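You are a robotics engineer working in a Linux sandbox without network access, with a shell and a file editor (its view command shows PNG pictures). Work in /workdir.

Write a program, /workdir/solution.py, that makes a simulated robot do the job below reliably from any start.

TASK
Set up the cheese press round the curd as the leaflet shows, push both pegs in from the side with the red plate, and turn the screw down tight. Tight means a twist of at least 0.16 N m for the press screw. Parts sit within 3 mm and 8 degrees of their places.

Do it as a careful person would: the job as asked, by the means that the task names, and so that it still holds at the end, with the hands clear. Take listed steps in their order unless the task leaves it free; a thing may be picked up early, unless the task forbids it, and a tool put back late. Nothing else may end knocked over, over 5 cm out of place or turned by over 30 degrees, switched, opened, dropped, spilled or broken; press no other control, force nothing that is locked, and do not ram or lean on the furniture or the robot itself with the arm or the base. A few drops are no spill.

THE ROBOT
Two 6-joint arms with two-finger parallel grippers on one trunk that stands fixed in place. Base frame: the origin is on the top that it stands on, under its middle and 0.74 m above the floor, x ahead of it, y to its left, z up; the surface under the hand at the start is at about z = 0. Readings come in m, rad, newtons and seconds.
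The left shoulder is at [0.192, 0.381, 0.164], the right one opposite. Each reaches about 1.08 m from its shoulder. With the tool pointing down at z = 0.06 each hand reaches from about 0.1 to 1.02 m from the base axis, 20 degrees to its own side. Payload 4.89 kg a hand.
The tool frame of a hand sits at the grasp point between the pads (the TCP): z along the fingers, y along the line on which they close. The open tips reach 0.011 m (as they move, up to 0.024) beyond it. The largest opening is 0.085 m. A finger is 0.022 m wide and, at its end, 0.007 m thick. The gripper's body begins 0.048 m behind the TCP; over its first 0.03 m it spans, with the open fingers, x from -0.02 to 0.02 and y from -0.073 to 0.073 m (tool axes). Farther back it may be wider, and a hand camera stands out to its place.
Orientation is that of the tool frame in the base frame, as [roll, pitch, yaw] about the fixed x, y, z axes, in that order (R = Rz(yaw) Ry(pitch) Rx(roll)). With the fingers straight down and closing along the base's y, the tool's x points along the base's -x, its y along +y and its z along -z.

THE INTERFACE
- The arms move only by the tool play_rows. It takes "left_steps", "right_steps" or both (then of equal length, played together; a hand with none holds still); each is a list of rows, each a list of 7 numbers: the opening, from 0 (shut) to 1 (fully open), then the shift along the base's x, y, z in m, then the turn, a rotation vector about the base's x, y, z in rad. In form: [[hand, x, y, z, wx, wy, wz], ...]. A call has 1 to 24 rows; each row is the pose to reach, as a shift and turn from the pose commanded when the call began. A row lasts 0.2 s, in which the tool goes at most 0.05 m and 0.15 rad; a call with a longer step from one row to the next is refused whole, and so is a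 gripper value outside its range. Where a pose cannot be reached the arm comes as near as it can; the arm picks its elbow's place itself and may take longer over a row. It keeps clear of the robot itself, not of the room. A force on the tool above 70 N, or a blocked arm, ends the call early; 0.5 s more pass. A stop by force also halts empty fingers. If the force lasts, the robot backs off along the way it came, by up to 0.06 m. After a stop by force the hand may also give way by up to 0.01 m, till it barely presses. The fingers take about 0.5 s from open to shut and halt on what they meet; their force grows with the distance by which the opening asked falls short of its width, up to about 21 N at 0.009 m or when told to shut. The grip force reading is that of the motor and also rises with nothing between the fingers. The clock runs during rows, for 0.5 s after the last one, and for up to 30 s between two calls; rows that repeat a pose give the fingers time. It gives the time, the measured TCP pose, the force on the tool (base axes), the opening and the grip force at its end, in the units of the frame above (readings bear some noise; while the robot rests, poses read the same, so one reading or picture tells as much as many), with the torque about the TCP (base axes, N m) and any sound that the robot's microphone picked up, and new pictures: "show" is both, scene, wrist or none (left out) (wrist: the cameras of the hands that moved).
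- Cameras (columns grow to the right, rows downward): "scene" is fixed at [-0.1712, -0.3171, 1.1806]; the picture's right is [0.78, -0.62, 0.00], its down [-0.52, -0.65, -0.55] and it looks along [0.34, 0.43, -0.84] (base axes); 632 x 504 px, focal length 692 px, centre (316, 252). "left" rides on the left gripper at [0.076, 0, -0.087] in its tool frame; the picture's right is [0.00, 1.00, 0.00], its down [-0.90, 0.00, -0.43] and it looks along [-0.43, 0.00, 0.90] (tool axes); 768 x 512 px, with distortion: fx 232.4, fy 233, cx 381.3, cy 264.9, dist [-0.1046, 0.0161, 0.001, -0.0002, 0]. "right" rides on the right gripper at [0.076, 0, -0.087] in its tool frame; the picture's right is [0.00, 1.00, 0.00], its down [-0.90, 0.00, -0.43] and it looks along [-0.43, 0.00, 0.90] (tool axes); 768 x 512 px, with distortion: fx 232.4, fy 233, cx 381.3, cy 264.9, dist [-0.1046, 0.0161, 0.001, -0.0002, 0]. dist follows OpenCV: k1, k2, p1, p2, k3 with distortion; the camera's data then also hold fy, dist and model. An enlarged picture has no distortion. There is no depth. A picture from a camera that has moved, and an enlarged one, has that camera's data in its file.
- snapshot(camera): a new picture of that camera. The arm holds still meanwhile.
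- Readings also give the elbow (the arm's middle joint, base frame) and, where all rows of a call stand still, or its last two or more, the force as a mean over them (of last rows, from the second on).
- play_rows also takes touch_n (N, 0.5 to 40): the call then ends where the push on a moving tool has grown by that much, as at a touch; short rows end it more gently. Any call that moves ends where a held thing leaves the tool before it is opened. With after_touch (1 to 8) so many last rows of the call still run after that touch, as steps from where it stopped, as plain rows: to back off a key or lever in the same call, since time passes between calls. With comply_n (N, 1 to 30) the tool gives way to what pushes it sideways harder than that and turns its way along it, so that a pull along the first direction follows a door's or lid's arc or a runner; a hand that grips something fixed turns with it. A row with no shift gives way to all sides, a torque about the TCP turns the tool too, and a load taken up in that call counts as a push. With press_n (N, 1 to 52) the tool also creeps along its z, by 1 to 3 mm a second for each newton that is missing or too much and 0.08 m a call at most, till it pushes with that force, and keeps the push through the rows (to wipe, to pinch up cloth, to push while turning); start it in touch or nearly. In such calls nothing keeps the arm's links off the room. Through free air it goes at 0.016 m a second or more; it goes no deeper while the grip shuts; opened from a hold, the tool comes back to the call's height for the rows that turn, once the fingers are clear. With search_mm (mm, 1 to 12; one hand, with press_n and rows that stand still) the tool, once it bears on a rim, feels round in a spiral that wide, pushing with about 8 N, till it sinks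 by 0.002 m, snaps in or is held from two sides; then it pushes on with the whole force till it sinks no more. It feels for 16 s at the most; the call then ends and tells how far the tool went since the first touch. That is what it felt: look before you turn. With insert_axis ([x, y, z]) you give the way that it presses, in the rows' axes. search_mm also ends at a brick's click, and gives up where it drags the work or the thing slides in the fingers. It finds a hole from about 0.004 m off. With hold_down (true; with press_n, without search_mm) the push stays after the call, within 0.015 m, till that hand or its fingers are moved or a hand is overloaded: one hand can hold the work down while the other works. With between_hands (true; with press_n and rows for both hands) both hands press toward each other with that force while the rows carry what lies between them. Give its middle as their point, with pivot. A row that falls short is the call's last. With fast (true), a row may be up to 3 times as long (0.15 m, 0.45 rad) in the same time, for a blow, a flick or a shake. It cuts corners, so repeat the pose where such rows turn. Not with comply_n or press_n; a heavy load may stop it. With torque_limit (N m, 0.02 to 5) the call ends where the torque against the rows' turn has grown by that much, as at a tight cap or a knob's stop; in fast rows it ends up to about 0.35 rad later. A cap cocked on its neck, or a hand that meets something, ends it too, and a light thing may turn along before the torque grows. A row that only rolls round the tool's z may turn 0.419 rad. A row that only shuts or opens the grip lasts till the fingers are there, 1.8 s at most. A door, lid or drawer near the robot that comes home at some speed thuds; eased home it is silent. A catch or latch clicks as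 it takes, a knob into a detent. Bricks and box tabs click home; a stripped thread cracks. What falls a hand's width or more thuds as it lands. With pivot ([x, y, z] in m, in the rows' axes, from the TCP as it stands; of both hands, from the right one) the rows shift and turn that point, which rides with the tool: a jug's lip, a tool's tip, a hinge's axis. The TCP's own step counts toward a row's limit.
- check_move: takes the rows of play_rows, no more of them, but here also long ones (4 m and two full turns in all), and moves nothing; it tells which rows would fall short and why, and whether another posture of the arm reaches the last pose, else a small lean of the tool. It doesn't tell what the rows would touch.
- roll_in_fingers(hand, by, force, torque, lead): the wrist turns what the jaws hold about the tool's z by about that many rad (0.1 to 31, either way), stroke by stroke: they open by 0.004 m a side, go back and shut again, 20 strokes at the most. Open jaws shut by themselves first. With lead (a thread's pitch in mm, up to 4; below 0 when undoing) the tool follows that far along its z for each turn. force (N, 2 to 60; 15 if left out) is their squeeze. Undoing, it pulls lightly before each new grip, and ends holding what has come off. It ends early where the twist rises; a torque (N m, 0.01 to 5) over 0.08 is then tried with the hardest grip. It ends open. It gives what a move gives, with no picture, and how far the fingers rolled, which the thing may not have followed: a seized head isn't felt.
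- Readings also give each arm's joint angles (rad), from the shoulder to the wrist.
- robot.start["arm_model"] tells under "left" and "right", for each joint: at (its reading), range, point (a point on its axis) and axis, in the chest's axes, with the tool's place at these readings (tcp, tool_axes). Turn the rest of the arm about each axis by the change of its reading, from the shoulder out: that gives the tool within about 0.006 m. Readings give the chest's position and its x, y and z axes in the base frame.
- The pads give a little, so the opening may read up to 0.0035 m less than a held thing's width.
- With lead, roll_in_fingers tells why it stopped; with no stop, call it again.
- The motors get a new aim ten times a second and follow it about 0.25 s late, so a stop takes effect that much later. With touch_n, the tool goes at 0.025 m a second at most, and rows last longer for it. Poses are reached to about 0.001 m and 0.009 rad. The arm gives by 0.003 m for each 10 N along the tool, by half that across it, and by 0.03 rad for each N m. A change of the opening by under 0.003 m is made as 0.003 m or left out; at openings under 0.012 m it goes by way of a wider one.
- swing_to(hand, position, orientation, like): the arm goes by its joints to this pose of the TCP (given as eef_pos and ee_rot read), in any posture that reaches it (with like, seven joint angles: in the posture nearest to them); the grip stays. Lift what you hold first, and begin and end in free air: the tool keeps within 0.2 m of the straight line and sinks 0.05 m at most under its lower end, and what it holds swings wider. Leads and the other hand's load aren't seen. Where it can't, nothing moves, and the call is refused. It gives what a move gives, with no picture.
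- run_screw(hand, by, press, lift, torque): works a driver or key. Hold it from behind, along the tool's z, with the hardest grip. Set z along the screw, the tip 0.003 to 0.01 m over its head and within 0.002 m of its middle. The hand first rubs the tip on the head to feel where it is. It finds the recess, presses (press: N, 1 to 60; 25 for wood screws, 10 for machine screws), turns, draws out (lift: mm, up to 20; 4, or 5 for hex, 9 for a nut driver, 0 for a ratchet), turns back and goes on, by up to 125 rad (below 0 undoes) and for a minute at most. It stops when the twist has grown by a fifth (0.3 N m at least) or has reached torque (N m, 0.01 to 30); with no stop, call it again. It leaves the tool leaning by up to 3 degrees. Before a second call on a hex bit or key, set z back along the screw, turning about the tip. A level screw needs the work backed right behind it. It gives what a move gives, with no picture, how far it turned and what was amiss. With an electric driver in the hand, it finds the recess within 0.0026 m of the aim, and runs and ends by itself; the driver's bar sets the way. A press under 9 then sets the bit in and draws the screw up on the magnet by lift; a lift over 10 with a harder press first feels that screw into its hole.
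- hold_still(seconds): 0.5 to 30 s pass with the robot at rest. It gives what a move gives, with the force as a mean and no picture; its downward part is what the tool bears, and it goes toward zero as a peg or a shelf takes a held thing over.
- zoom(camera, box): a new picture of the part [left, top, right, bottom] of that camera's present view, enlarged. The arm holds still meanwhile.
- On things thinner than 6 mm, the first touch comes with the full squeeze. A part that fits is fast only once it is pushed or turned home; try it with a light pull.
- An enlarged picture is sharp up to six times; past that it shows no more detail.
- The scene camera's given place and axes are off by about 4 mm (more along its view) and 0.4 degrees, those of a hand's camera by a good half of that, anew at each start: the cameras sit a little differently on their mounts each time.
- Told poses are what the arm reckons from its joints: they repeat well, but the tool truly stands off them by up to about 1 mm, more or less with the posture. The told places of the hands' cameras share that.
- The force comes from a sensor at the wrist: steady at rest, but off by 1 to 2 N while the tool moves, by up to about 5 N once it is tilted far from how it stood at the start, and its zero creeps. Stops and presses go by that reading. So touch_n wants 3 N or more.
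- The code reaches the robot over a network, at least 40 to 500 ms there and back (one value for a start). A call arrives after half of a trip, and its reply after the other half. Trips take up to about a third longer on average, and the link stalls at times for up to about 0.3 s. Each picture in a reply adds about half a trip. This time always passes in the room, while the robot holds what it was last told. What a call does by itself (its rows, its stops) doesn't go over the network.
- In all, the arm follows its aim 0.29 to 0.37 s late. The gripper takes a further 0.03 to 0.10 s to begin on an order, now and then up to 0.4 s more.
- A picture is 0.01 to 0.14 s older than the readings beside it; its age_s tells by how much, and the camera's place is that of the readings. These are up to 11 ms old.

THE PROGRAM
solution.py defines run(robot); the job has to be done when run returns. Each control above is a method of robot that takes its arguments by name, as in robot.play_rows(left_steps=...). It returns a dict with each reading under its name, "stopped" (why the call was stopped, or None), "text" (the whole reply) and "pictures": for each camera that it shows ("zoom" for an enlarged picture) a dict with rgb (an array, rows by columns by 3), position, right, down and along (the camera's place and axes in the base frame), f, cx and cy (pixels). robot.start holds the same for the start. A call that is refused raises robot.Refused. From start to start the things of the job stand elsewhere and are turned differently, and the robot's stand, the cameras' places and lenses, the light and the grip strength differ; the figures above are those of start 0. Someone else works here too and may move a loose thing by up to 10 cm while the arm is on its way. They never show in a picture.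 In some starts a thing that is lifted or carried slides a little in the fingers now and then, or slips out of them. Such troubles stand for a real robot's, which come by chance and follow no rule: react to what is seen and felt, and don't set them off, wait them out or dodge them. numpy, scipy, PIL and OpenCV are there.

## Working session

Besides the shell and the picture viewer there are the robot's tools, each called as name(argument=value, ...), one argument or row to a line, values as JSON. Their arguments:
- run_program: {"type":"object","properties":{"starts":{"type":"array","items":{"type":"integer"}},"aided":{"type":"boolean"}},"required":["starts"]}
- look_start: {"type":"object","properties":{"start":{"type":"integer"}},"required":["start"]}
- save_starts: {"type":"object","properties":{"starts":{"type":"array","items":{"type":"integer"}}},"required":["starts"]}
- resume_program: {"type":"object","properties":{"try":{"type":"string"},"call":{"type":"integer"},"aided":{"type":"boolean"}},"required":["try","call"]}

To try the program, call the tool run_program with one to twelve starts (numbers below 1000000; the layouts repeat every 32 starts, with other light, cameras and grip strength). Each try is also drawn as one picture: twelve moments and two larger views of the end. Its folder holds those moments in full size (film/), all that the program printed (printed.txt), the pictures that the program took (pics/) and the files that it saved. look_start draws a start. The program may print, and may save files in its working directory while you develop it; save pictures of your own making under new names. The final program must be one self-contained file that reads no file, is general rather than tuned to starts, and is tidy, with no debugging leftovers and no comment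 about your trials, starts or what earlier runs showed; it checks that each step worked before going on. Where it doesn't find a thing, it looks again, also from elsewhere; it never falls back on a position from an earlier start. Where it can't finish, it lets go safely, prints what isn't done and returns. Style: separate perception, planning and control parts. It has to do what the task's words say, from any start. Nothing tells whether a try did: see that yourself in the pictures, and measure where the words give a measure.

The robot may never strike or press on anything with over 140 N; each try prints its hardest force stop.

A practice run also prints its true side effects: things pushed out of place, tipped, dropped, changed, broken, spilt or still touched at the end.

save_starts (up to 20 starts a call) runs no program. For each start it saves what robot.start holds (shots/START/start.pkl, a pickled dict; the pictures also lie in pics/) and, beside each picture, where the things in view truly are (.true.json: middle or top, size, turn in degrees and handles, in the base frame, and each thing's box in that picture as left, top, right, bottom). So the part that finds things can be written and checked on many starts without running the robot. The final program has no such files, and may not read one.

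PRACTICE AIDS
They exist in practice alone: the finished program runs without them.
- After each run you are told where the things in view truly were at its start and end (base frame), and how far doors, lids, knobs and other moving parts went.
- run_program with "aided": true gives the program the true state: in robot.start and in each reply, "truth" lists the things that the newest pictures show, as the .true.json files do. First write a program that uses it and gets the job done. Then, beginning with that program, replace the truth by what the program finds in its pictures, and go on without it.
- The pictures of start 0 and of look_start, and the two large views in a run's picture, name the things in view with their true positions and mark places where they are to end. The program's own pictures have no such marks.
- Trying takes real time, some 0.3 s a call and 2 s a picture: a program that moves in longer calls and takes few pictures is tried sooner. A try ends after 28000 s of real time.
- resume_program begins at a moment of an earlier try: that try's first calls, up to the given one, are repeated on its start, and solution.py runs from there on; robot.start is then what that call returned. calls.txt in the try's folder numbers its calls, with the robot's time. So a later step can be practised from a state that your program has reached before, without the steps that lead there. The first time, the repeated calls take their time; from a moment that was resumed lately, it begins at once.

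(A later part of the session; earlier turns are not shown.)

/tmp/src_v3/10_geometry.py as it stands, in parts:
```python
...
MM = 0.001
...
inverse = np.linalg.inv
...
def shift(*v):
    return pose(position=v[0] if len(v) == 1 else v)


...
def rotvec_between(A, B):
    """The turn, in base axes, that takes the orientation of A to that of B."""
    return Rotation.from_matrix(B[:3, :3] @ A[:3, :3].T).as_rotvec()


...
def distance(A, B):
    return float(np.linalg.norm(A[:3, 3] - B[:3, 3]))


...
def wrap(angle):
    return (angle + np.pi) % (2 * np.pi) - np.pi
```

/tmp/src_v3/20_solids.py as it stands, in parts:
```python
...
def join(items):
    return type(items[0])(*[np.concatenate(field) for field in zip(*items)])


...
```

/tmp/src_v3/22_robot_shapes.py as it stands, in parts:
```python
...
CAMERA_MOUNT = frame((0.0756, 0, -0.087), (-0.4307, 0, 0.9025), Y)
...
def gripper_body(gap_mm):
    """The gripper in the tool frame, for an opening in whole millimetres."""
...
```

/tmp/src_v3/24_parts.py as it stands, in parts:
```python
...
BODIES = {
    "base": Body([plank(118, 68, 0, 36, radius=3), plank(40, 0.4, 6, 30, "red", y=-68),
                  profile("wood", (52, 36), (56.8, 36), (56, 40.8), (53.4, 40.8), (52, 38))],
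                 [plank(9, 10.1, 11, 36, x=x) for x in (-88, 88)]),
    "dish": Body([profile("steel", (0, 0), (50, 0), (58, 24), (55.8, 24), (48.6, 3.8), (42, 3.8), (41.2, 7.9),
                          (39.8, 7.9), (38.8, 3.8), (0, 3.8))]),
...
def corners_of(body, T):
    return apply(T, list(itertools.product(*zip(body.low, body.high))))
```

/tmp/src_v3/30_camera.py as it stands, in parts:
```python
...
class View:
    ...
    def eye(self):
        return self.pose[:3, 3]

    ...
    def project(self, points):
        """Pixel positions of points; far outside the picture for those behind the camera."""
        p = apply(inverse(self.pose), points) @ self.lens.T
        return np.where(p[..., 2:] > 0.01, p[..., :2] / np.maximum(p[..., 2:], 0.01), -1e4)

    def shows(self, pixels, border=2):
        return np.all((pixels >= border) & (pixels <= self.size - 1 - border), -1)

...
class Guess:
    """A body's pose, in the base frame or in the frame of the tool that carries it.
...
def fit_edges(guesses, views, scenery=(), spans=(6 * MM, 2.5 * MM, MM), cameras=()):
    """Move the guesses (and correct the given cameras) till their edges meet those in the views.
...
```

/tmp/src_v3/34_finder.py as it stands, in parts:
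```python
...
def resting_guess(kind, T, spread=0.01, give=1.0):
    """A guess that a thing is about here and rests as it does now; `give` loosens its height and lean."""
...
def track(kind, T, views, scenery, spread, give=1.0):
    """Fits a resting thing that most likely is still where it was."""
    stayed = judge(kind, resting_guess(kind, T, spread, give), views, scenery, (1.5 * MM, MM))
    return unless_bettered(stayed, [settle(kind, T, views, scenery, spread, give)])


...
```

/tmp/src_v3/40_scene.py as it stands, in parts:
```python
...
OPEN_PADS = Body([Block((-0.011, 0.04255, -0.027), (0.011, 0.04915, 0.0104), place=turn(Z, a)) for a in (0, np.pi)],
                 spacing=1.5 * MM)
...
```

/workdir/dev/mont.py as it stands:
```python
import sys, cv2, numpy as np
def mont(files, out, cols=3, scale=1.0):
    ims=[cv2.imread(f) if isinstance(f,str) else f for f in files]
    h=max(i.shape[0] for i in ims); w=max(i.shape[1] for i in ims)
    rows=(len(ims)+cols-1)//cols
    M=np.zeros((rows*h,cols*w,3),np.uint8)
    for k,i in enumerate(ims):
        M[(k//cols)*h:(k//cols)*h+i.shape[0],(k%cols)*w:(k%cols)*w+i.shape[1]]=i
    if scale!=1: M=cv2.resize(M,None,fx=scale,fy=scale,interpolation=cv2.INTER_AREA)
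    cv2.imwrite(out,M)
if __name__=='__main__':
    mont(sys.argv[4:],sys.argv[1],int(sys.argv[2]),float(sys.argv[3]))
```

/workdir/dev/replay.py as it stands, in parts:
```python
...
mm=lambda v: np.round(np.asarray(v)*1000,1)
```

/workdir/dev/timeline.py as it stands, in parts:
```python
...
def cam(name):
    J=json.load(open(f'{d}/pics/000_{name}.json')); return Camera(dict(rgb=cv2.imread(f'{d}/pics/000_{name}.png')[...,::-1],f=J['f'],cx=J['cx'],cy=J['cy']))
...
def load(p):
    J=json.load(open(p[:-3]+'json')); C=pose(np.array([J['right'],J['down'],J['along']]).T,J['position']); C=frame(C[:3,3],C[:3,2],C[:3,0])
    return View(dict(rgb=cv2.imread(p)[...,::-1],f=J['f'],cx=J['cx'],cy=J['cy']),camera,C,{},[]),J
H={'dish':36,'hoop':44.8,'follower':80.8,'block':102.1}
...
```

View /tmp/m.png

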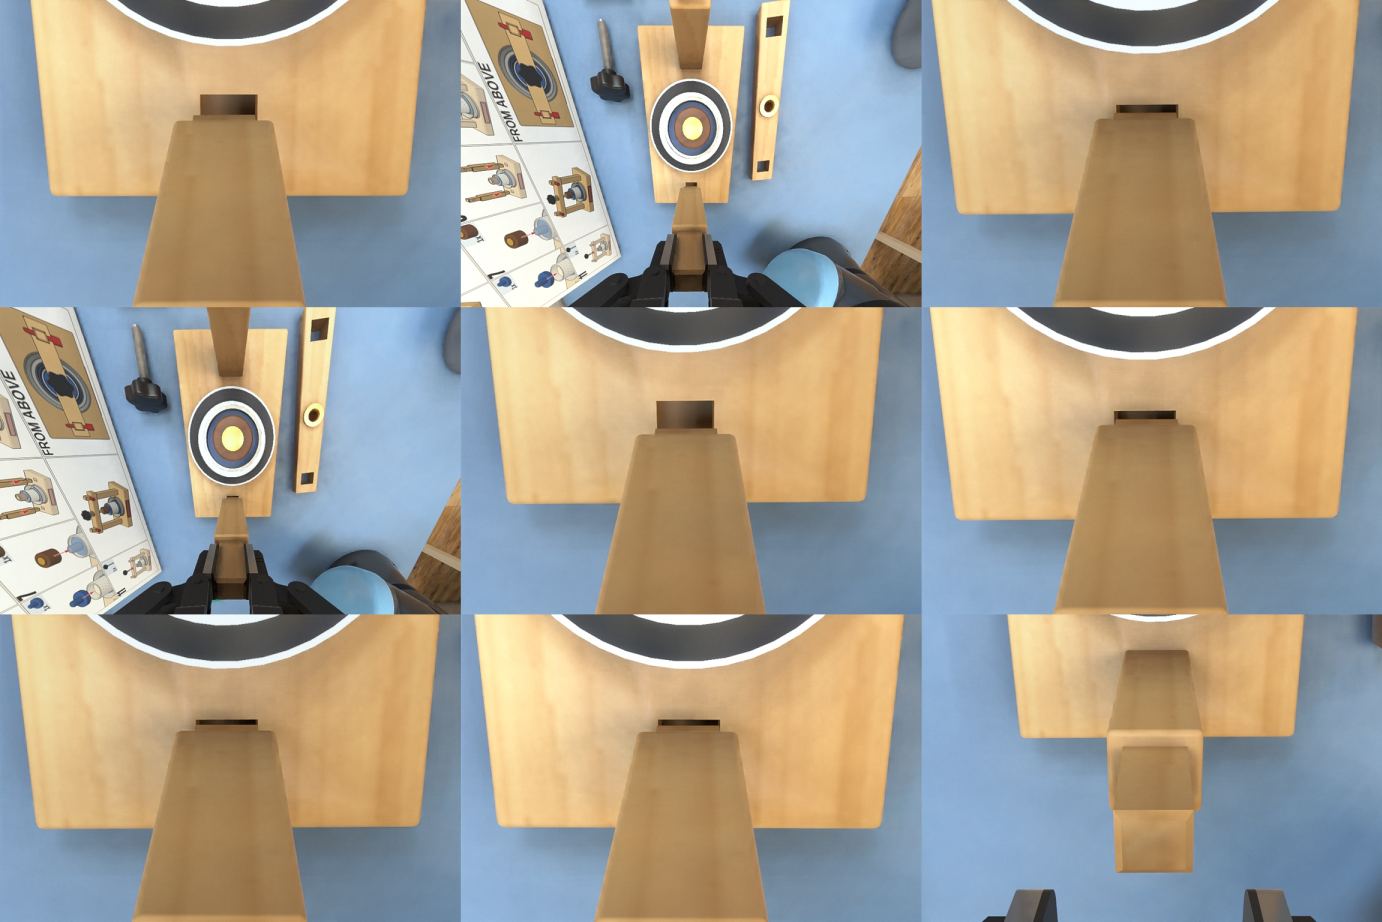

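```bash
cd /workdir && cat > /tmp/drift.py <<'E'
import pickle,glob,sys,numpy as np,os
for d in sorted(glob.glob('runs/0[3-6]*_start*')):
    f=d+'/looks.pkl'
    if not os.path.exists(f): continue
    L=[]
    with open(f,'rb') as h:
        while True:
            try: L.append(pickle.load(h))
            except Exception: break
    rows=[];last=None;base=None
    for l in L:
        tr=l.get('truth') or []
        by={t['name']:np.array(t['centre']) for t in tr}
        if 'cheese press base' in by: base=by['cheese press base']
        nf=sum(bool(t[2]) for t in l['things'])
        if 'cheese press base' in by and 'pressure block' in by and nf>=6 and np.linalg.norm((by['pressure block']-base)[:2])<0.01:
            o=(by['pressure block']-base)[:2]*1000
            if last is None or np.linalg.norm(o-last)>0.35:
                rows.append(f"{l['n']}/{nf}:({o[0]:.1f},{o[1]:.1f})"); last=o
    if rows: print(d[5:],' '.join(rows))
E
timeout 550 python /tmp/drift.py
```

```text
032_start0 222/6:(2.0,-1.0)
032_start1 220/6:(2.0,-1.0)
032_start14 224/6:(1.0,0.0)
032_start3 226/6:(1.0,0.0)
032_start5 224/6:(-1.0,1.0)
032_start8 258/6:(1.0,0.0)
034_start5 250/6:(-1.0,-1.0)
035_start10 216/6:(-2.0,-1.0)
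035_start15 269/6:(0.0,-1.0)
035_start17 266/6:(1.0,0.0) 556/12:(2.0,0.0)
035_start18 251/6:(0.0,0.0)
035_start2 217/6:(1.0,0.0)
035_start4 212/6:(2.0,0.0) 475/12:(2.0,-1.0)
035_start6 256/6:(1.0,2.0)
035_start9 219/6:(1.0,1.0)
036_start12 222/6:(1.0,1.0)
036_start13 228/6:(1.0,-1.0)
036_start16 254/6:(0.0,1.0)
036_start18 252/6:(0.0,1.0)
036_start19 227/6:(2.0,0.0)
036_start5 230/6:(-1.0,-1.0)
036_start6 210/6:(1.0,3.0) 653/12:(1.0,2.0)
036_start8 221/6:(0.0,0.0)
037_start16 386/10:(0.0,1.0)
038_start32 247/6:(1.0,-1.0)
038_start33 252/6:(2.0,1.0)
038_start35 229/6:(2.0,-1.0)
038_start39 224/6:(2.0,-2.0) 508/12:(2.0,-1.0)
038_start40 247/6:(0.0,0.0)
038_start43 219/6:(1.0,0.0)
038_start46 222/6:(0.0,0.0)
038_start48 292/6:(1.0,0.0) 335/7:(1.0,-1.0) 446/11:(1.0,0.0) 558/12:(1.0,-1.0)
039_start66 221/6:(0.0,-1.0)
039_start71 239/6:(0.0,0.0) 578/12:(1.0,0.0)
039_start78 244/6:(-1.0,0.0)
040_start100 226/6:(1.0,0.0)
040_start101 231/6:(0.0,0.0)
040_start104 309/6:(1.0,1.0) 329/6:(1.0,0.0) 380/8:(1.0,1.0) 548/11:(1.0,0.0)
040_start107 242/6:(2.0,1.0)
040_start108 222/6:(2.0,1.0)
040_start96 290/6:(0.0,-1.0)
040_start97 222/6:(1.0,0.0)
040_start99 293/6:(3.0,0.0)
041_start102 231/6:(0.0,-1.0)
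041_start105 309/6:(0.0,1.0) 462/6:(0.0,0.0)
041_start106 274/6:(2.0,-1.0)
041_start109 254/6:(1.0,0.0)
041_start112 245/6:(0.0,0.0)
041_start114 279/6:(0.0,0.0)
041_start98 372/6:(-1.0,1.0)
043_start102 392/10:(0.0,-1.0) 747/10:(0.0,0.0)
044_start102 392/10:(0.0,-1.0)
047_start100 226/6:(1.0,0.0)
052_start52 238/6:(1.0,0.0)
052_start53 422/6:(1.0,0.0)
052_start54 408/6:(0.0,0.0)
052_start55 264/6:(2.0,0.0)
052_start57 439/6:(1.0,1.0)
052_start99 401/6:(1.0,-1.0)
056_start201 258/6:(0.0,0.0)
056_start205 241/6:(0.0,-1.0)
057_start201 368/10:(0.0,0.0)
058_start0 234/6:(1.0,0.0)
058_start14 246/6:(0.0,0.0)
058_start18 322/6:(0.0,0.0) 606/11:(1.0,0.0)
058_start24 429/6:(0.0,-1.0) 547/10:(0.0,0.0) 607/10:(0.0,-1.0)
058_start27 308/6:(1.0,0.0) 538/10:(0.0,0.0)
058_start4 324/6:(0.0,-1.0)
058_start8 303/6:(0.0,0.0)
063_start1 256/6:(1.0,0.0)
063_start14 259/6:(0.0,1.0)
063_start17 415/6:(1.0,-1.0)
063_start21 250/6:(0.0,0.0)
063_start29 261/6:(-1.0,0.0)
063_start6 259/6:(0.0,0.0)
063_start9 285/6:(0.0,0.0)
```

```bash
cd /workdir && cat > /tmp/t210.py <<'E'
import sys
sys.argv=['x','064_start210','0.343','0.121','-93']
exec(open('/workdir/dev/timeline.py').read().split("if __name__")[0])
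P={n:p for (n,t),p in zip(zooms,pics)}
print([n for n in P if 48<n<82])
cams=[]
for ns in ((52,54,58,61,62),(68,70,74,76,77)):
    c=cam('left'); vs=[]
    for n in ns:
        v,_=load(P[n]); v.camera=c; v.tools={'a':v.told@inverse(CAMERA_MOUNT)}; v.screens=[(gripper_body(85),v.tools['a'])] if n!=ns[-1] else []; vs.append(v)
    base=resting_guess('base',B); pads=Guess(OPEN_PADS, np.eye(4), [0.4 * MM, 0.1 * MM, 0.5 * MM, 0.002, 0.002, 0.002], np.eye(4), 'a')
    fit_edges([base,pads],vs,[],(6 * MM, 3 * MM, 1.5 * MM, MM, 0.6 * MM), [c])
    print(base.support,pads.support,mm(base.T[:3,3]),np.degrees(np.arctan2(base.T[1,0],base.T[0,0])),mm(c.correction[:3,3]),np.degrees(rotvec_between(np.eye(4),c.correction)))
    cams.append(c)
cur=base.T
stack=lambda T,n:[(BODIES[k],T@shift(0,0,H[k]*MM)) for k,m in (('dish',100),('hoop',183),('follower',210),('block',238)) if n>m]
for n in P:
    if n<90: continue
    v,J=load(P[n])
    if v.shows(v.project(corners_of(BODIES['base'],B))).sum()<4: continue
    res=[]
    for i,c in enumerate(cams):
        v,_=load(P[n]); v.camera=c; v.screens=[(gripper_body(30),v.told@inverse(CAMERA_MOUNT))]
        s=track('base',cur,[v],stack(cur,n),0.003); res.append((s.support-20*distance(s.T,cur),i,s,v))
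    _,i,s,v=max(res,key=lambda r:r[0])
    if s.support<0.5: continue
    out=f"{n:4d} cam{i} f{J['f']:.0f} eye{np.round(v.eye,2)} base {s.support:.2f} {mm(s.T[:2,3]-B[:2,3])} {np.degrees(wrap(np.arctan2(s.T[1,0],s.T[0,0])-np.arctan2(B[1,0],B[0,0]))):.1f}"
    for k,h in H.items():
        q=track(k,s.T@shift(0,0,h*MM),[v],[x for x in stack(s.T,n) if x[0] is not BODIES[k]]+[(BODIES['base'],s.T)],0.003,0.5)
        if q.support>0.6: out+=f" {k[:4]} {q.support:.2f}{mm(q.T[:2,3]-s.T[:2,3])}"
    print(out,flush=True)
E
timeout 560 python /tmp/t210.py
```

```text
[52, 54, 58, 61, 62, 68, 70, 74, 76, 77, 80, 81]
0.9106376564749213 0.7727255086955882 [341.6 120.    1.5] -92.37194412588917 [ 1.8  0.5 -1.3] [-0.07370446  0.27478977 -0.07260778]
0.7995123116382997 0.8040314225318382 [341.4 121.3   2.4] -92.9397118838424 [-2.6  4.3  0.6] [ 0.28976692 -0.2727639  -0.08080109]
  90 cam0 f508 eye[0.23 0.43 0.18] base 0.56 [-0.4  3.9] 0.5
  93 cam1 f500 eye[0.27 0.21 0.19] base 0.51 [-1.  -0.8] 0.1
  94 cam1 f479 eye[0.27 0.21 0.19] base 0.54 [-1.  -0.5] 0.1
  95 cam1 f260 eye[0.27 0.21 0.19] base 0.58 [-1.3 -0.6] 0.0
  97 cam1 f502 eye[0.27 0.21 0.17] base 0.58 [-0.6 -0.8] -0.0
  98 cam1 f425 eye[0.27 0.21 0.17] base 0.59 [-0.6 -0.4] 0.0
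  99 cam1 f260 eye[0.27 0.21 0.17] base 0.58 [-1.  -0.5] -0.0
 105 cam1 f598 eye[0.27 0.24 0.22] base 0.79 [-1.6 -0.5] 0.1 dish 0.73[ 0.1 -0.2]
 123 cam1 f254 eye[0.38 0.05 0.17] base 0.77 [-0.9 -0.5] 0.1 dish 0.66[ 0.1 -0.8]
 126 cam1 f242 eye[0.38 0.05 0.15] base 0.75 [-0.7 -0.7] 0.1 dish 0.69[ 0.1 -0.6]
 127 cam1 f260 eye[0.38 0.05 0.15] base 0.76 [-0.7 -0.8] 0.1 dish 0.69[ 0.1 -0.6]
 149 cam1 f399 eye[0.27 0.14 0.21] base 0.79 [-1.2 -0.5] 0.0 dish 0.66[ 0.7 -0.8]
 150 cam1 f260 eye[0.27 0.14 0.21] base 0.85 [-1.2 -0.5] 0.0 dish 0.63[ 0.7 -0.9]
 153 cam1 f383 eye[0.27 0.14 0.19] base 0.79 [-0.8 -0.7] 0.1 dish 0.67[ 0.4 -0.9]
 154 cam1 f260 eye[0.27 0.14 0.19] base 0.85 [-0.9 -0.8] 0.0 dish 0.63[ 0.6 -0.9]
 174 cam1 f677 eye[0.27 0.14 0.24] base 0.88 [-1.  -0.3] 0.0 dish 0.61[ 0.1 -0.7]
 175 cam1 f368 eye[0.27 0.14 0.24] base 0.80 [-1.6 -0.3] 0.0 dish 0.65[ 0.6 -0.7]
 176 cam1 f260 eye[0.27 0.14 0.24] base 0.83 [-1.5 -0.4] 0.1
 179 cam1 f358 eye[0.27 0.14 0.22] base 0.79 [-1.4 -0.6] 0.0 dish 0.62[ 0.7 -0.8]
 180 cam1 f260 eye[0.27 0.14 0.22] base 0.82 [-1.4 -0.6] 0.0
 202 cam1 f482 eye[0.27 0.14 0.25] base 0.79 [-1.6 -0.1] 0.0 dish 0.82[ 0.5 -0.7]
 203 cam1 f260 eye[0.27 0.14 0.25] base 0.86 [-1.7 -0.2] 0.0 dish 0.75[ 0.6 -0.7]
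 206 cam1 f473 eye[0.27 0.14 0.23] base 0.81 [-1.1 -0.3] 0.1 dish 0.84[ 0.4 -0.8]
 207 cam1 f260 eye[0.27 0.14 0.23] base 0.85 [-1.3 -0.3] 0.1 dish 0.78[ 0.7 -0.8]
 228 cam1 f571 eye[0.31 0.13 0.28] base 0.88 [-1.3 -0.6] 0.1 dish 0.70[ 0.6 -0.6] hoop 0.66[-0.4  0.1]
 231 cam1 f522 eye[0.31 0.13 0.26] base 0.90 [-1.1 -0.6] 0.1 dish 0.76[ 0.5 -0.6] hoop 0.60[-0.3  0.1]
 232 cam1 f260 eye[0.31 0.13 0.26] base 0.88 [-1.1 -0.6] 0.1 dish 0.73[ 0.6 -0.7] hoop 0.61[-0.1  0. ]
 254 cam0 f1366 eye[ 0.33 -0.04  0.33] base 0.65 [-1.7 -0.6] 0.6
 255 cam0 f617 eye[ 0.33 -0.04  0.33] base 0.71 [-1.8 -0.7] 0.7
 256 cam0 f260 eye[ 0.33 -0.04  0.33] base 0.77 [-2.  -0.3] 0.9
 258 cam0 f1359 eye[ 0.33 -0.04  0.31] base 0.66 [-1.8 -0.8] 0.6
 259 cam0 f624 eye[ 0.33 -0.04  0.31] base 0.64 [-1.9 -0.9] 0.6
 260 cam0 f260 eye[ 0.33 -0.04  0.31] base 0.69 [-2.  -0.6] 0.7
 280 cam0 f1359 eye[0.34 0.13 0.33] base 0.70 [-1.5 -0.9] 0.6 dish 0.90[ 0.3 -0.4]
 281 cam0 f277 eye[0.34 0.13 0.33] base 0.77 [-1.5 -0.5] 0.6 dish 0.92[ 0.1 -0.7] hoop 0.80[-0.9  0.4] foll 0.81[0.  0.1] bloc 0.91[-1.1  0.7]
 283 cam0 f1367 eye[0.34 0.13 0.31] base 0.67 [-1.4 -1.1] 0.6 dish 0.91[ 0.3 -0.4]
 284 cam0 f269 eye[0.34 0.13 0.31] base 0.76 [-1.3 -0.9] 0.6 dish 0.92[ 0.1 -0.6] hoop 0.81[-0.9  0.4] foll 0.75[-0.4  0.7] bloc 0.90[-1.2  0.7]
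 291 cam0 f1359 eye[0.34 0.13 0.33] base 0.71 [-1.5 -1. ] 0.5 dish 0.89[ 0.3 -0.4]
 292 cam0 f274 eye[0.34 0.13 0.33] base 0.80 [-1.7 -0.9] 0.6 dish 0.92[ 0.2 -0.5] hoop 0.85[-0.8  0.5] foll 0.80[0.1 0.2] bloc 0.91[-1.   0.8]
 294 cam0 f1367 eye[0.34 0.13 0.31] base 0.67 [-1.4 -1.1] 0.6 dish 0.90[ 0.3 -0.4]
 295 cam0 f269 eye[0.34 0.13 0.31] base 0.79 [-1.4 -1. ] 0.6 dish 0.91[ 0.2 -0.5] hoop 0.84[-0.9  0.5] foll 0.83[-1.4  1. ] bloc 0.90[-1.1  0.8]
 302 cam0 f1359 eye[0.34 0.13 0.33] base 0.71 [-1.6 -1. ] 0.6 dish 0.90[ 0.3 -0.3]
 303 cam0 f274 eye[0.34 0.13 0.33] base 0.80 [-1.7 -0.9] 0.7 dish 0.91[ 0.3 -0.5] hoop 0.77[-0.8  0.6] foll 0.80[0.2 0.3] bloc 0.91[-1.   0.9]
 305 cam0 f1367 eye[0.34 0.13 0.31] base 0.67 [-1.5 -1.1] 0.6 dish 0.91[ 0.3 -0.4]
 306 cam0 f269 eye[0.34 0.13 0.31] base 0.76 [-1.4 -0.9] 0.6 dish 0.92[ 0.1 -0.6] hoop 0.84[-0.9  0.5] foll 0.74[-0.4  0.8] bloc 0.90[-1.2  0.8]
 313 cam0 f1365 eye[0.34 0.13 0.33] base 0.71 [-1.3 -1.1] 0.6 dish 0.90[ 0.3 -0.4]
 314 cam0 f273 eye[0.34 0.13 0.33] base 0.78 [-1.4 -0.9] 0.7 dish 0.91[ 0.2 -0.6] hoop 0.76[-0.9  0.5] foll 0.80[0.1 0.2] bloc 0.91[-1.1  0.8]
 316 cam0 f1366 eye[0.34 0.13 0.31] base 0.68 [-1.6 -1.1] 0.6 dish 0.91[ 0.4 -0.3]
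 317 cam0 f269 eye[0.34 0.13 0.31] base 0.78 [-1.5 -0.8] 0.6 dish 0.90[ 0.2 -0.5] hoop 0.68[-0.9  0.5] foll 0.76[-0.5  0.8] bloc 0.91[-1.2  0.8]
 324 cam0 f1358 eye[0.34 0.13 0.33] base 0.72 [-1.5 -1. ] 0.5 dish 0.90[ 0.4 -0.3]
 325 cam0 f272 eye[0.34 0.13 0.33] base 0.80 [-1.6 -0.9] 0.6 dish 0.92[ 0.3 -0.5] hoop 0.82[-0.8  0.6] foll 0.80[0.1 0.2] bloc 0.91[-1.   0.8]
 327 cam0 f1366 eye[0.34 0.13 0.31] base 0.67 [-1.3 -1.1] 0.5 dish 0.91[ 0.4 -0.3]
 328 cam0 f269 eye[0.34 0.13 0.31] base 0.78 [-1.3 -0.8] 0.6 dish 0.91[ 0.2 -0.6] hoop 0.76[-0.9  0.4] foll 0.76[-0.4  0.8] bloc 0.90[-1.2  0.8]
 335 cam0 f1111 eye[0.34 0.13 0.35] base 0.66 [-1.6 -1.1] 0.6 dish 0.66[ 0.3 -0.3]
 338 cam0 f376 eye[ 0.23 -0.04  0.16] base 0.70 [ 0.3 -0.3] 0.6 hoop 0.74[-4.1 -3. ]
 340 cam0 f372 eye[ 0.23 -0.05  0.16] base 0.68 [ 0.  -0.4] 0.5 hoop 0.73[-3.8 -3. ]
 342 cam0 f295 eye[ 0.23 -0.03  0.12] base 0.64 [ 0.4 -0.5] 0.4 hoop 0.77[-1.4  0.2]
 348 cam0 f248 eye[ 0.23 -0.02  0.15] base 0.73 [-0.2 -0.9] 0.6 dish 0.74[-0.1 -0.3] hoop 0.64[-2.4 -0.4] foll 0.72[-0.2  2.9] bloc 0.79[-0.9  1.9]
 378 cam1 f408 eye[0.33 0.21 0.36] base 0.71 [-2.8 -0.1] 0.2 dish 0.81[ 0.4 -0.1] hoop 0.75[-0.5  0.5] foll 0.62[-0.8 -0.1] bloc 0.84[-0.8  1.4]
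 380 cam1 f384 eye[0.16 0.14 0.41] base 0.63 [-2.7  0.2] 0.0 dish 0.71[-0.3 -0.3] hoop 0.79[-0.7  0.6] foll 0.82[1.8 0.1] bloc 0.88[-1.2  1. ]
 382 cam1 f391 eye[-0.01  0.08  0.37] base 0.57 [ 1.8 -0.7] -0.4 dish 0.65[-0.7 -0.4] hoop 0.62[-2.   0.7] bloc 0.80[-3.9  0.8]
 384 cam1 f477 eye[0.16 0.15 0.41] base 0.64 [-2.4 -0. ] -0.1 dish 0.69[-0.4 -0.2] hoop 0.75[-0.7  0.4] foll 0.63[ 1.5 -0.2] bloc 0.80[-1.3  1.6]
 386 cam1 f446 eye[0.48 0.25 0.35] base 0.65 [-3.7 -0. ] 0.2 dish 0.61[0.9 0. ] hoop 0.72[-0.8  0.4] foll 0.78[-3.1 -2. ] bloc 0.91[-0.4  1.4]
 388 cam1 f562 eye[0.35 0.12 0.4 ] base 0.68 [-2.4  1.2] 0.2 dish 0.73[ 0.2 -0.3] hoop 0.63[-0.7  0.4] foll 0.81[-0.3  0.5] bloc 0.89[-1.1  0.8]
 392 cam1 f445 eye[ 0.22 -0.    0.35] base 0.61 [-0.8 -0. ] -0.1 dish 0.71[-0.3 -1.1] hoop 0.73[-1.   0.2] foll 0.78[1.1 2.1] bloc 0.91[-1.9  0. ]
 396 cam1 f570 eye[0.34 0.13 0.4 ] base 0.72 [-2.4  1.4] 0.2 dish 0.67[ 0.1 -0.6] hoop 0.63[-0.7  0.3] foll 0.81[-0.4  0.5] bloc 0.90[-1.1  0.5]
 410 cam1 f219 eye[0.34 0.19 0.35] base 0.61 [-0.9  0.4] 0.1
 411 cam1 f227 eye[0.34 0.19 0.35] base 0.63 [-0.7  0.5] 0.1
 413 cam1 f218 eye[0.35 0.19 0.33] base 0.66 [-0.7 -2.5] 0.2
 414 cam1 f227 eye[0.35 0.19 0.33] base 0.66 [-0.8 -2.5] 0.2
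 421 cam1 f337 eye[0.35 0.19 0.35] base 0.66 [-0.7  0.7] 0.2
 458 cam0 f800 eye[0.22 0.04 0.32] base 0.57 [-1.7 -0.4] 0.1 dish 0.81[ 1.6 -0.2] hoop 0.66[0.5 2.1]
 459 cam0 f260 eye[0.22 0.04 0.32] base 0.62 [ 1.1 -0.5] 0.5 dish 0.78[-0.7  0.3] hoop 0.78[-2.1  2.1]
 462 cam0 f753 eye[0.24 0.04 0.32] base 0.63 [ 0.7 -0.6] 0.5 dish 0.87[-0.7 -0.3] hoop 0.80[-2.3  1. ] bloc 0.81[-2.9  1.2]
 463 cam0 f260 eye[0.24 0.04 0.32] base 0.69 [ 1.5 -0. ] 0.6 dish 0.85[-1.2 -0.4] hoop 0.86[-2.9  0.8] bloc 0.80[-3.4  1.2]
 467 cam0 f800 eye[0.22 0.04 0.32] base 0.62 [ 0.6 -0.8] 0.6 dish 0.86[-0.9 -0.2] hoop 0.71[-2.   2.1]
 468 cam0 f260 eye[0.22 0.04 0.32] base 0.66 [ 1.3 -0.8] 0.6 dish 0.83[-1.   0.2] hoop 0.82[-2.6  2. ]
 471 cam0 f771 eye[0.24 0.04 0.32] base 0.60 [0.5 0.9] 0.6 dish 0.88[-0.6 -1. ] hoop 0.79[-2.1  0.3] bloc 0.65[-2.5  0.4]
 472 cam0 f260 eye[0.24 0.04 0.32] base 0.69 [1.2 2.2] 0.5 dish 0.85[-0.6 -1.7] hoop 0.86[-2.1 -0.4] bloc 0.67[-2.4  0. ]
 479 cam0 f892 eye[0.31 0.03 0.39] base 0.72 [ 0.2 -0.9] 0.7 dish 0.62[-0.4 -0.2]
 487 cam0 f937 eye[0.32 0.03 0.38] base 0.59 [-0.2 -1.4] 0.9
 545 cam0 f797 eye[0.22 0.21 0.32] base 0.59 [ 1.9 -4.4] 0.5 dish 0.75[-0.6  1.5] hoop 0.72[ 1.1 -1.8]
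 546 cam0 f260 eye[0.22 0.21 0.32] base 0.65 [ 2.  -4.5] 0.6 dish 0.76[-0.4  1.5] hoop 0.73[ 1.2 -1.6]
 549 cam0 f774 eye[0.24 0.21 0.32] base 0.60 [ 1.4 -3.3] 0.6 dish 0.82[-0.5  0.9] hoop 0.78[-1.8  1.2]
 550 cam0 f260 eye[0.24 0.21 0.32] base 0.68 [ 2.  -2.9] 0.6 dish 0.81[-1.1  1. ] hoop 0.81[-2.2  0.7]
 557 cam0 f888 eye[0.32 0.21 0.39] base 0.71 [ 0.6 -0.8] 0.4 dish 0.68[-0.4 -0. ]
 567 cam1 f775 eye[0.33 0.21 0.37] base 0.65 [-2.1  0.3] 0.1
 574 cam1 f260 eye[0.45 0.05 0.21] base 0.69 [ 0.6 -1.8] 0.3 dish 0.72[ 0.1 -0.3] bloc 0.83[-1.9  1.1]
 587 cam0 f194 eye[0.19 0.09 0.16] base 0.71 [-1.8 -4.4] -0.0 dish 0.79[-0.9  1.3]
 618 cam1 f292 eye[0.26 0.21 0.29] base 0.53 [-2.7  1.8] 1.2 dish 0.73[ 1. -1.] foll 0.72[ 1.6 -2.5]
 629 cam1 f450 eye[0.47 0.25 0.43] base 0.62 [-2.3 -0.5] 0.3 foll 0.74[-3.6 -1.2]
 631 cam1 f551 eye[0.34 0.13 0.48] base 0.74 [-1.   1.4] 0.2
 635 cam1 f443 eye[0.21 0.   0.43] base 0.59 [1.1 0.5] -0.1 dish 0.61[-0.9 -0.1] hoop 0.66[-2.  1.]
 639 cam1 f556 eye[0.33 0.14 0.48] base 0.66 [-1.5  1.7] 0.2
 642 cam1 f1082 eye[0.38 0.06 0.39] base 0.51 [-0.3  1.3] -0.0
 643 cam1 f460 eye[0.38 0.06 0.39] base 0.60 [-0.1  0.7] 0.1 foll 0.62[-2.6  1.7]
 739 cam1 f1048 eye[0.31 0.06 0.38] base 0.60 [-0.7  0.1] 0.0
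 740 cam1 f415 eye[0.31 0.06 0.38] base 0.64 [-0.8 -0.5] 0.1
 742 cam1 f448 eye[0.47 0.25 0.43] base 0.63 [-2.1 -0.1] 0.2 foll 0.75[-3.6 -1.3]
 744 cam1 f555 eye[0.34 0.12 0.48] base 0.73 [-1.1  0.7] 0.2
 748 cam1 f445 eye[0.21 0.   0.43] base 0.57 [0.9 0.6] -0.2 dish 0.61[-0.9 -0.1] hoop 0.64[-1.9  1.2]
 752 cam1 f556 eye[0.33 0.14 0.48] base 0.67 [-1.2  1.7] 0.1
 760 cam1 f782 eye[0.33 0.21 0.37] base 0.65 [-1.9  0.1] -0.0
```

```bash
cd /workdir && cat > /tmp/c210.py <<'E'
import sys
sys.argv=['x','064_start210','0.343','0.121','-93']
exec(open('/workdir/dev/timeline.py').read().split("if __name__")[0])
P={n:p for (n,t),p in zip(zooms,pics)}
def views_for(ns,c):
    vs=[]
    for n in ns:
        v,_=load(P[n]); v.camera=c; v.tools={'a':v.told@inverse(CAMERA_MOUNT)}; v.screens=[(gripper_body(85),v.tools['a'])] if n!=ns[-1] else []; vs.append(v)
    return vs
for ns in ((52,54,58,61,62),(68,70,74,76,77)):
  for pz,doubt in ((0.7,1),(0.05,1),(5,1),(0.7,3),(5,3)):
    c=cam('left'); c.doubt=c.doubt*doubt; vs=views_for(ns,c); T=B
    for it in range(2):
        base=resting_guess('base',T); base.doubt[2]=pz*MM; pads=Guess(OPEN_PADS, np.eye(4), [0.4 * MM, 0.1 * MM, 0.5 * MM, 0.002, 0.002, 0.002], np.eye(4), 'a')
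        fit_edges([base,pads],vs,[],(6 * MM, 3 * MM, 1.5 * MM, MM, 0.6 * MM), [c]); T=base.T
        per=[mm(track('base',T,[v],[],0.003).T[:3,3]-T[:3,3]) for v in vs[:-1]]
        print(pz,doubt,it,round(base.support,2),round(pads.support,2),mm(base.T[:3,3]),round(np.degrees(np.arctan2(base.T[1,0],base.T[0,0])),2),'cam',mm(c.correction[:3,3]),np.round(np.degrees(rotvec_between(np.eye(4),c.correction)),2),'pads',mm(pads.T[:3,3]),*per)
E
timeout 560 python /tmp/c210.py; python dev/mont.py /tmp/m.png 3 0.6 runs/064_start210/pics/{065,067,073,077,086,088,093,096}_zoom.png $(ls runs/064_start210/pics/09[7-9]_zoom.png | head -1)
```

```text
0.7 1 0 0.91 0.77 [341.6 120.    1.5] -92.37 cam [ 1.8  0.5 -1.3] [-0.07  0.27 -0.07] pads [ 0.4 -0.1 -0.4] [ 0.1  0.  -0. ] [-0.  -0.2  0.3] [ 0.4  0.1 -0.6] [-0.  -0.1 -0.2]
0.7 1 1 0.91 0.77 [341.6 120.1   1.5] -92.33 cam [ 1.7  0.4 -1.3] [-0.08  0.31 -0.11] pads [ 0.4 -0.1 -0.4] [ 0.1  0.  -0. ] [-0.  -0.2  0.3] [ 0.4  0.1 -0.6] [-0.  -0.1 -0.2]
0.05 1 0 0.85 0.76 [3.415e+02 1.200e+02 3.000e-01] -92.44 cam [ 1.9 -0.3 -0.3] [-0.16  0.22 -0.02] pads [ 0.5 -0.1  0.6] [0.1 0.  0.1] [-0.5  0.1  0.5] [ 0.9 -0.1 -0.4] [-0.  -0.1 -0.1]
0.05 1 1 0.85 0.76 [3.415e+02 1.200e+02 3.000e-01] -92.41 cam [ 1.9 -0.4 -0.3] [-0.17  0.25 -0.04] pads [ 0.6 -0.1  0.6] [0.1 0.  0.1] [-0.5  0.1  0.5] [ 0.9 -0.1 -0.3] [-0.  -0.1 -0.1]
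5 1 0 0.91 0.77 [341.6 120.1   1.5] -92.37 cam [ 1.8  0.5 -1.3] [-0.07  0.28 -0.07] pads [ 0.4 -0.1 -0.4] [ 0.1  0.  -0. ] [-0.  -0.2  0.3] [ 0.4  0.1 -0.6] [-0.  -0.1 -0.2]
5 1 1 0.91 0.77 [341.6 120.1   1.5] -92.32 cam [ 1.7  0.4 -1.3] [-0.08  0.31 -0.11] pads [ 0.4 -0.1 -0.4] [ 0.1  0.  -0. ] [ 0.  -0.2  0.3] [ 0.4  0.1 -0.6] [-0.  -0.1 -0.2]
0.7 3 0 0.91 0.77 [341.6 120.1   1.5] -92.32 cam [ 1.7  0.4 -1.3] [-0.08  0.31 -0.11] pads [ 0.4 -0.1 -0.4] [ 0.1  0.  -0. ] [-0.  -0.2  0.3] [ 0.4  0.1 -0.6] [-0.  -0.1 -0.2]
0.7 3 1 0.91 0.77 [341.6 120.1   1.5] -92.31 cam [ 1.7  0.4 -1.3] [-0.08  0.31 -0.12] pads [ 0.4 -0.1 -0.4] [ 0.1  0.  -0. ] [-0.  -0.2  0.3] [ 0.4  0.1 -0.6] [-0.  -0.1 -0.2]
5 3 0 0.91 0.77 [341.6 120.1   1.5] -92.32 cam [ 1.7  0.4 -1.3] [-0.08  0.31 -0.11] pads [ 0.4 -0.1 -0.4] [ 0.1  0.  -0. ] [ 0.  -0.2  0.3] [ 0.4  0.1 -0.6] [-0.  -0.1 -0.2]
5 3 1 0.91 0.77 [341.6 120.1   1.5] -92.31 cam [ 1.7  0.4 -1.3] [-0.08  0.31 -0.12] pads [ 0.4 -0.1 -0.4] [ 0.1  0.  -0. ] [ 0.  -0.2  0.3] [ 0.4  0.1 -0.6] [-0.  -0.1 -0.2]
0.7 1 0 0.8 0.8 [341.4 121.3   2.4] -92.94 cam [-2.6  4.3  0.6] [ 0.29 -0.27 -0.08] pads [-0.5 -0.1 -1.8] [ 0.2  0.1 -0.3] [-0.1 -1.4  0.4] [-0.6  0.1 -0.5] [-0.  -0.2  0. ]
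0.7 1 1 0.8 0.82 [341.4 121.3   2.4] -92.96 cam [-2.5  4.4  0.6] [ 0.32 -0.29 -0.07] pads [-0.6 -0.1 -1.8] [ 0.2  0.1 -0.3] [-0.1 -1.4  0.4] [-0.6  0.1 -0.5] [-0.  -0.2  0. ]
0.05 1 0 0.72 0.8 [3.415e+02 1.212e+02 2.000e-01] -92.18 cam [-4.   2.4  2.3] [-0.02  0.23 -0.61] pads [ 0.  -0.1 -0.1] [-0.2 -0.  -0.3] [ 0.4 -0.3  0.4] [-2.1 -0.4 -0.1] [-0.1  0.4  0.1]
0.05 1 1 0.72 0.79 [3.415e+02 1.212e+02 2.000e-01] -91.93 cam [-4.4  2.4  2.3] [-0.03  0.4  -0.81] pads [ 0.1 -0.1 -0.1] [-0.2  0.  -0.3] [ 0.4 -0.3  0.4] [-2.1 -0.4 -0. ] [-0.   0.3  0.2]
5 1 0 0.8 0.81 [341.4 121.3   2.4] -92.94 cam [-2.6  4.3  0.5] [ 0.29 -0.28 -0.08] pads [-0.5 -0.1 -1.9] [ 0.2  0.  -0.3] [-0.1 -1.4  0.4] [-0.6  0.1 -0.5] [-0.  -0.2  0. ]
5 1 1 0.8 0.82 [341.4 121.3   2.4] -92.96 cam [-2.5  4.4  0.6] [ 0.32 -0.29 -0.06] pads [-0.6 -0.1 -1.9] [ 0.2  0.  -0.3] [-0.1 -1.4  0.4] [-0.6  0.1 -0.5] [-0.  -0.2  0. ]
0.7 3 0 0.8 0.81 [341.4 121.3   2.4] -92.96 cam [-2.5  4.4  0.6] [ 0.32 -0.29 -0.07] pads [-0.6 -0.1 -1.8] [ 0.2  0.1 -0.3] [-0.1 -1.4  0.4] [-0.6  0.1 -0.5] [-0.  -0.2  0. ]
0.7 3 1 0.8 0.82 [341.4 121.3   2.4] -92.96 cam [-2.5  4.4  0.6] [ 0.33 -0.29 -0.07] pads [-0.6 -0.1 -1.8] [ 0.2  0.1 -0.3] [-0.1 -1.4  0.4] [-0.6  0.1 -0.5] [-0.  -0.2  0. ]
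5 3 0 0.8 0.82 [341.4 121.3   2.4] -92.96 cam [-2.5  4.4  0.6] [ 0.32 -0.29 -0.06] pads [-0.6 -0.1 -1.9] [ 0.2  0.  -0.3] [-0.1 -1.4  0.4] [-0.6  0.1 -0.5] [-0.  -0.2  0. ]
5 3 1 0.8 0.82 [341.4 121.3   2.4] -92.97 cam [-2.5  4.5  0.6] [ 0.33 -0.29 -0.06] pads [-0.6 -0.1 -1.9] [ 0.2  0.  -0.3] [-0.1 -1.4  0.4] [-0.6  0.1 -0.5] [-0.  -0.2  0. ]
```

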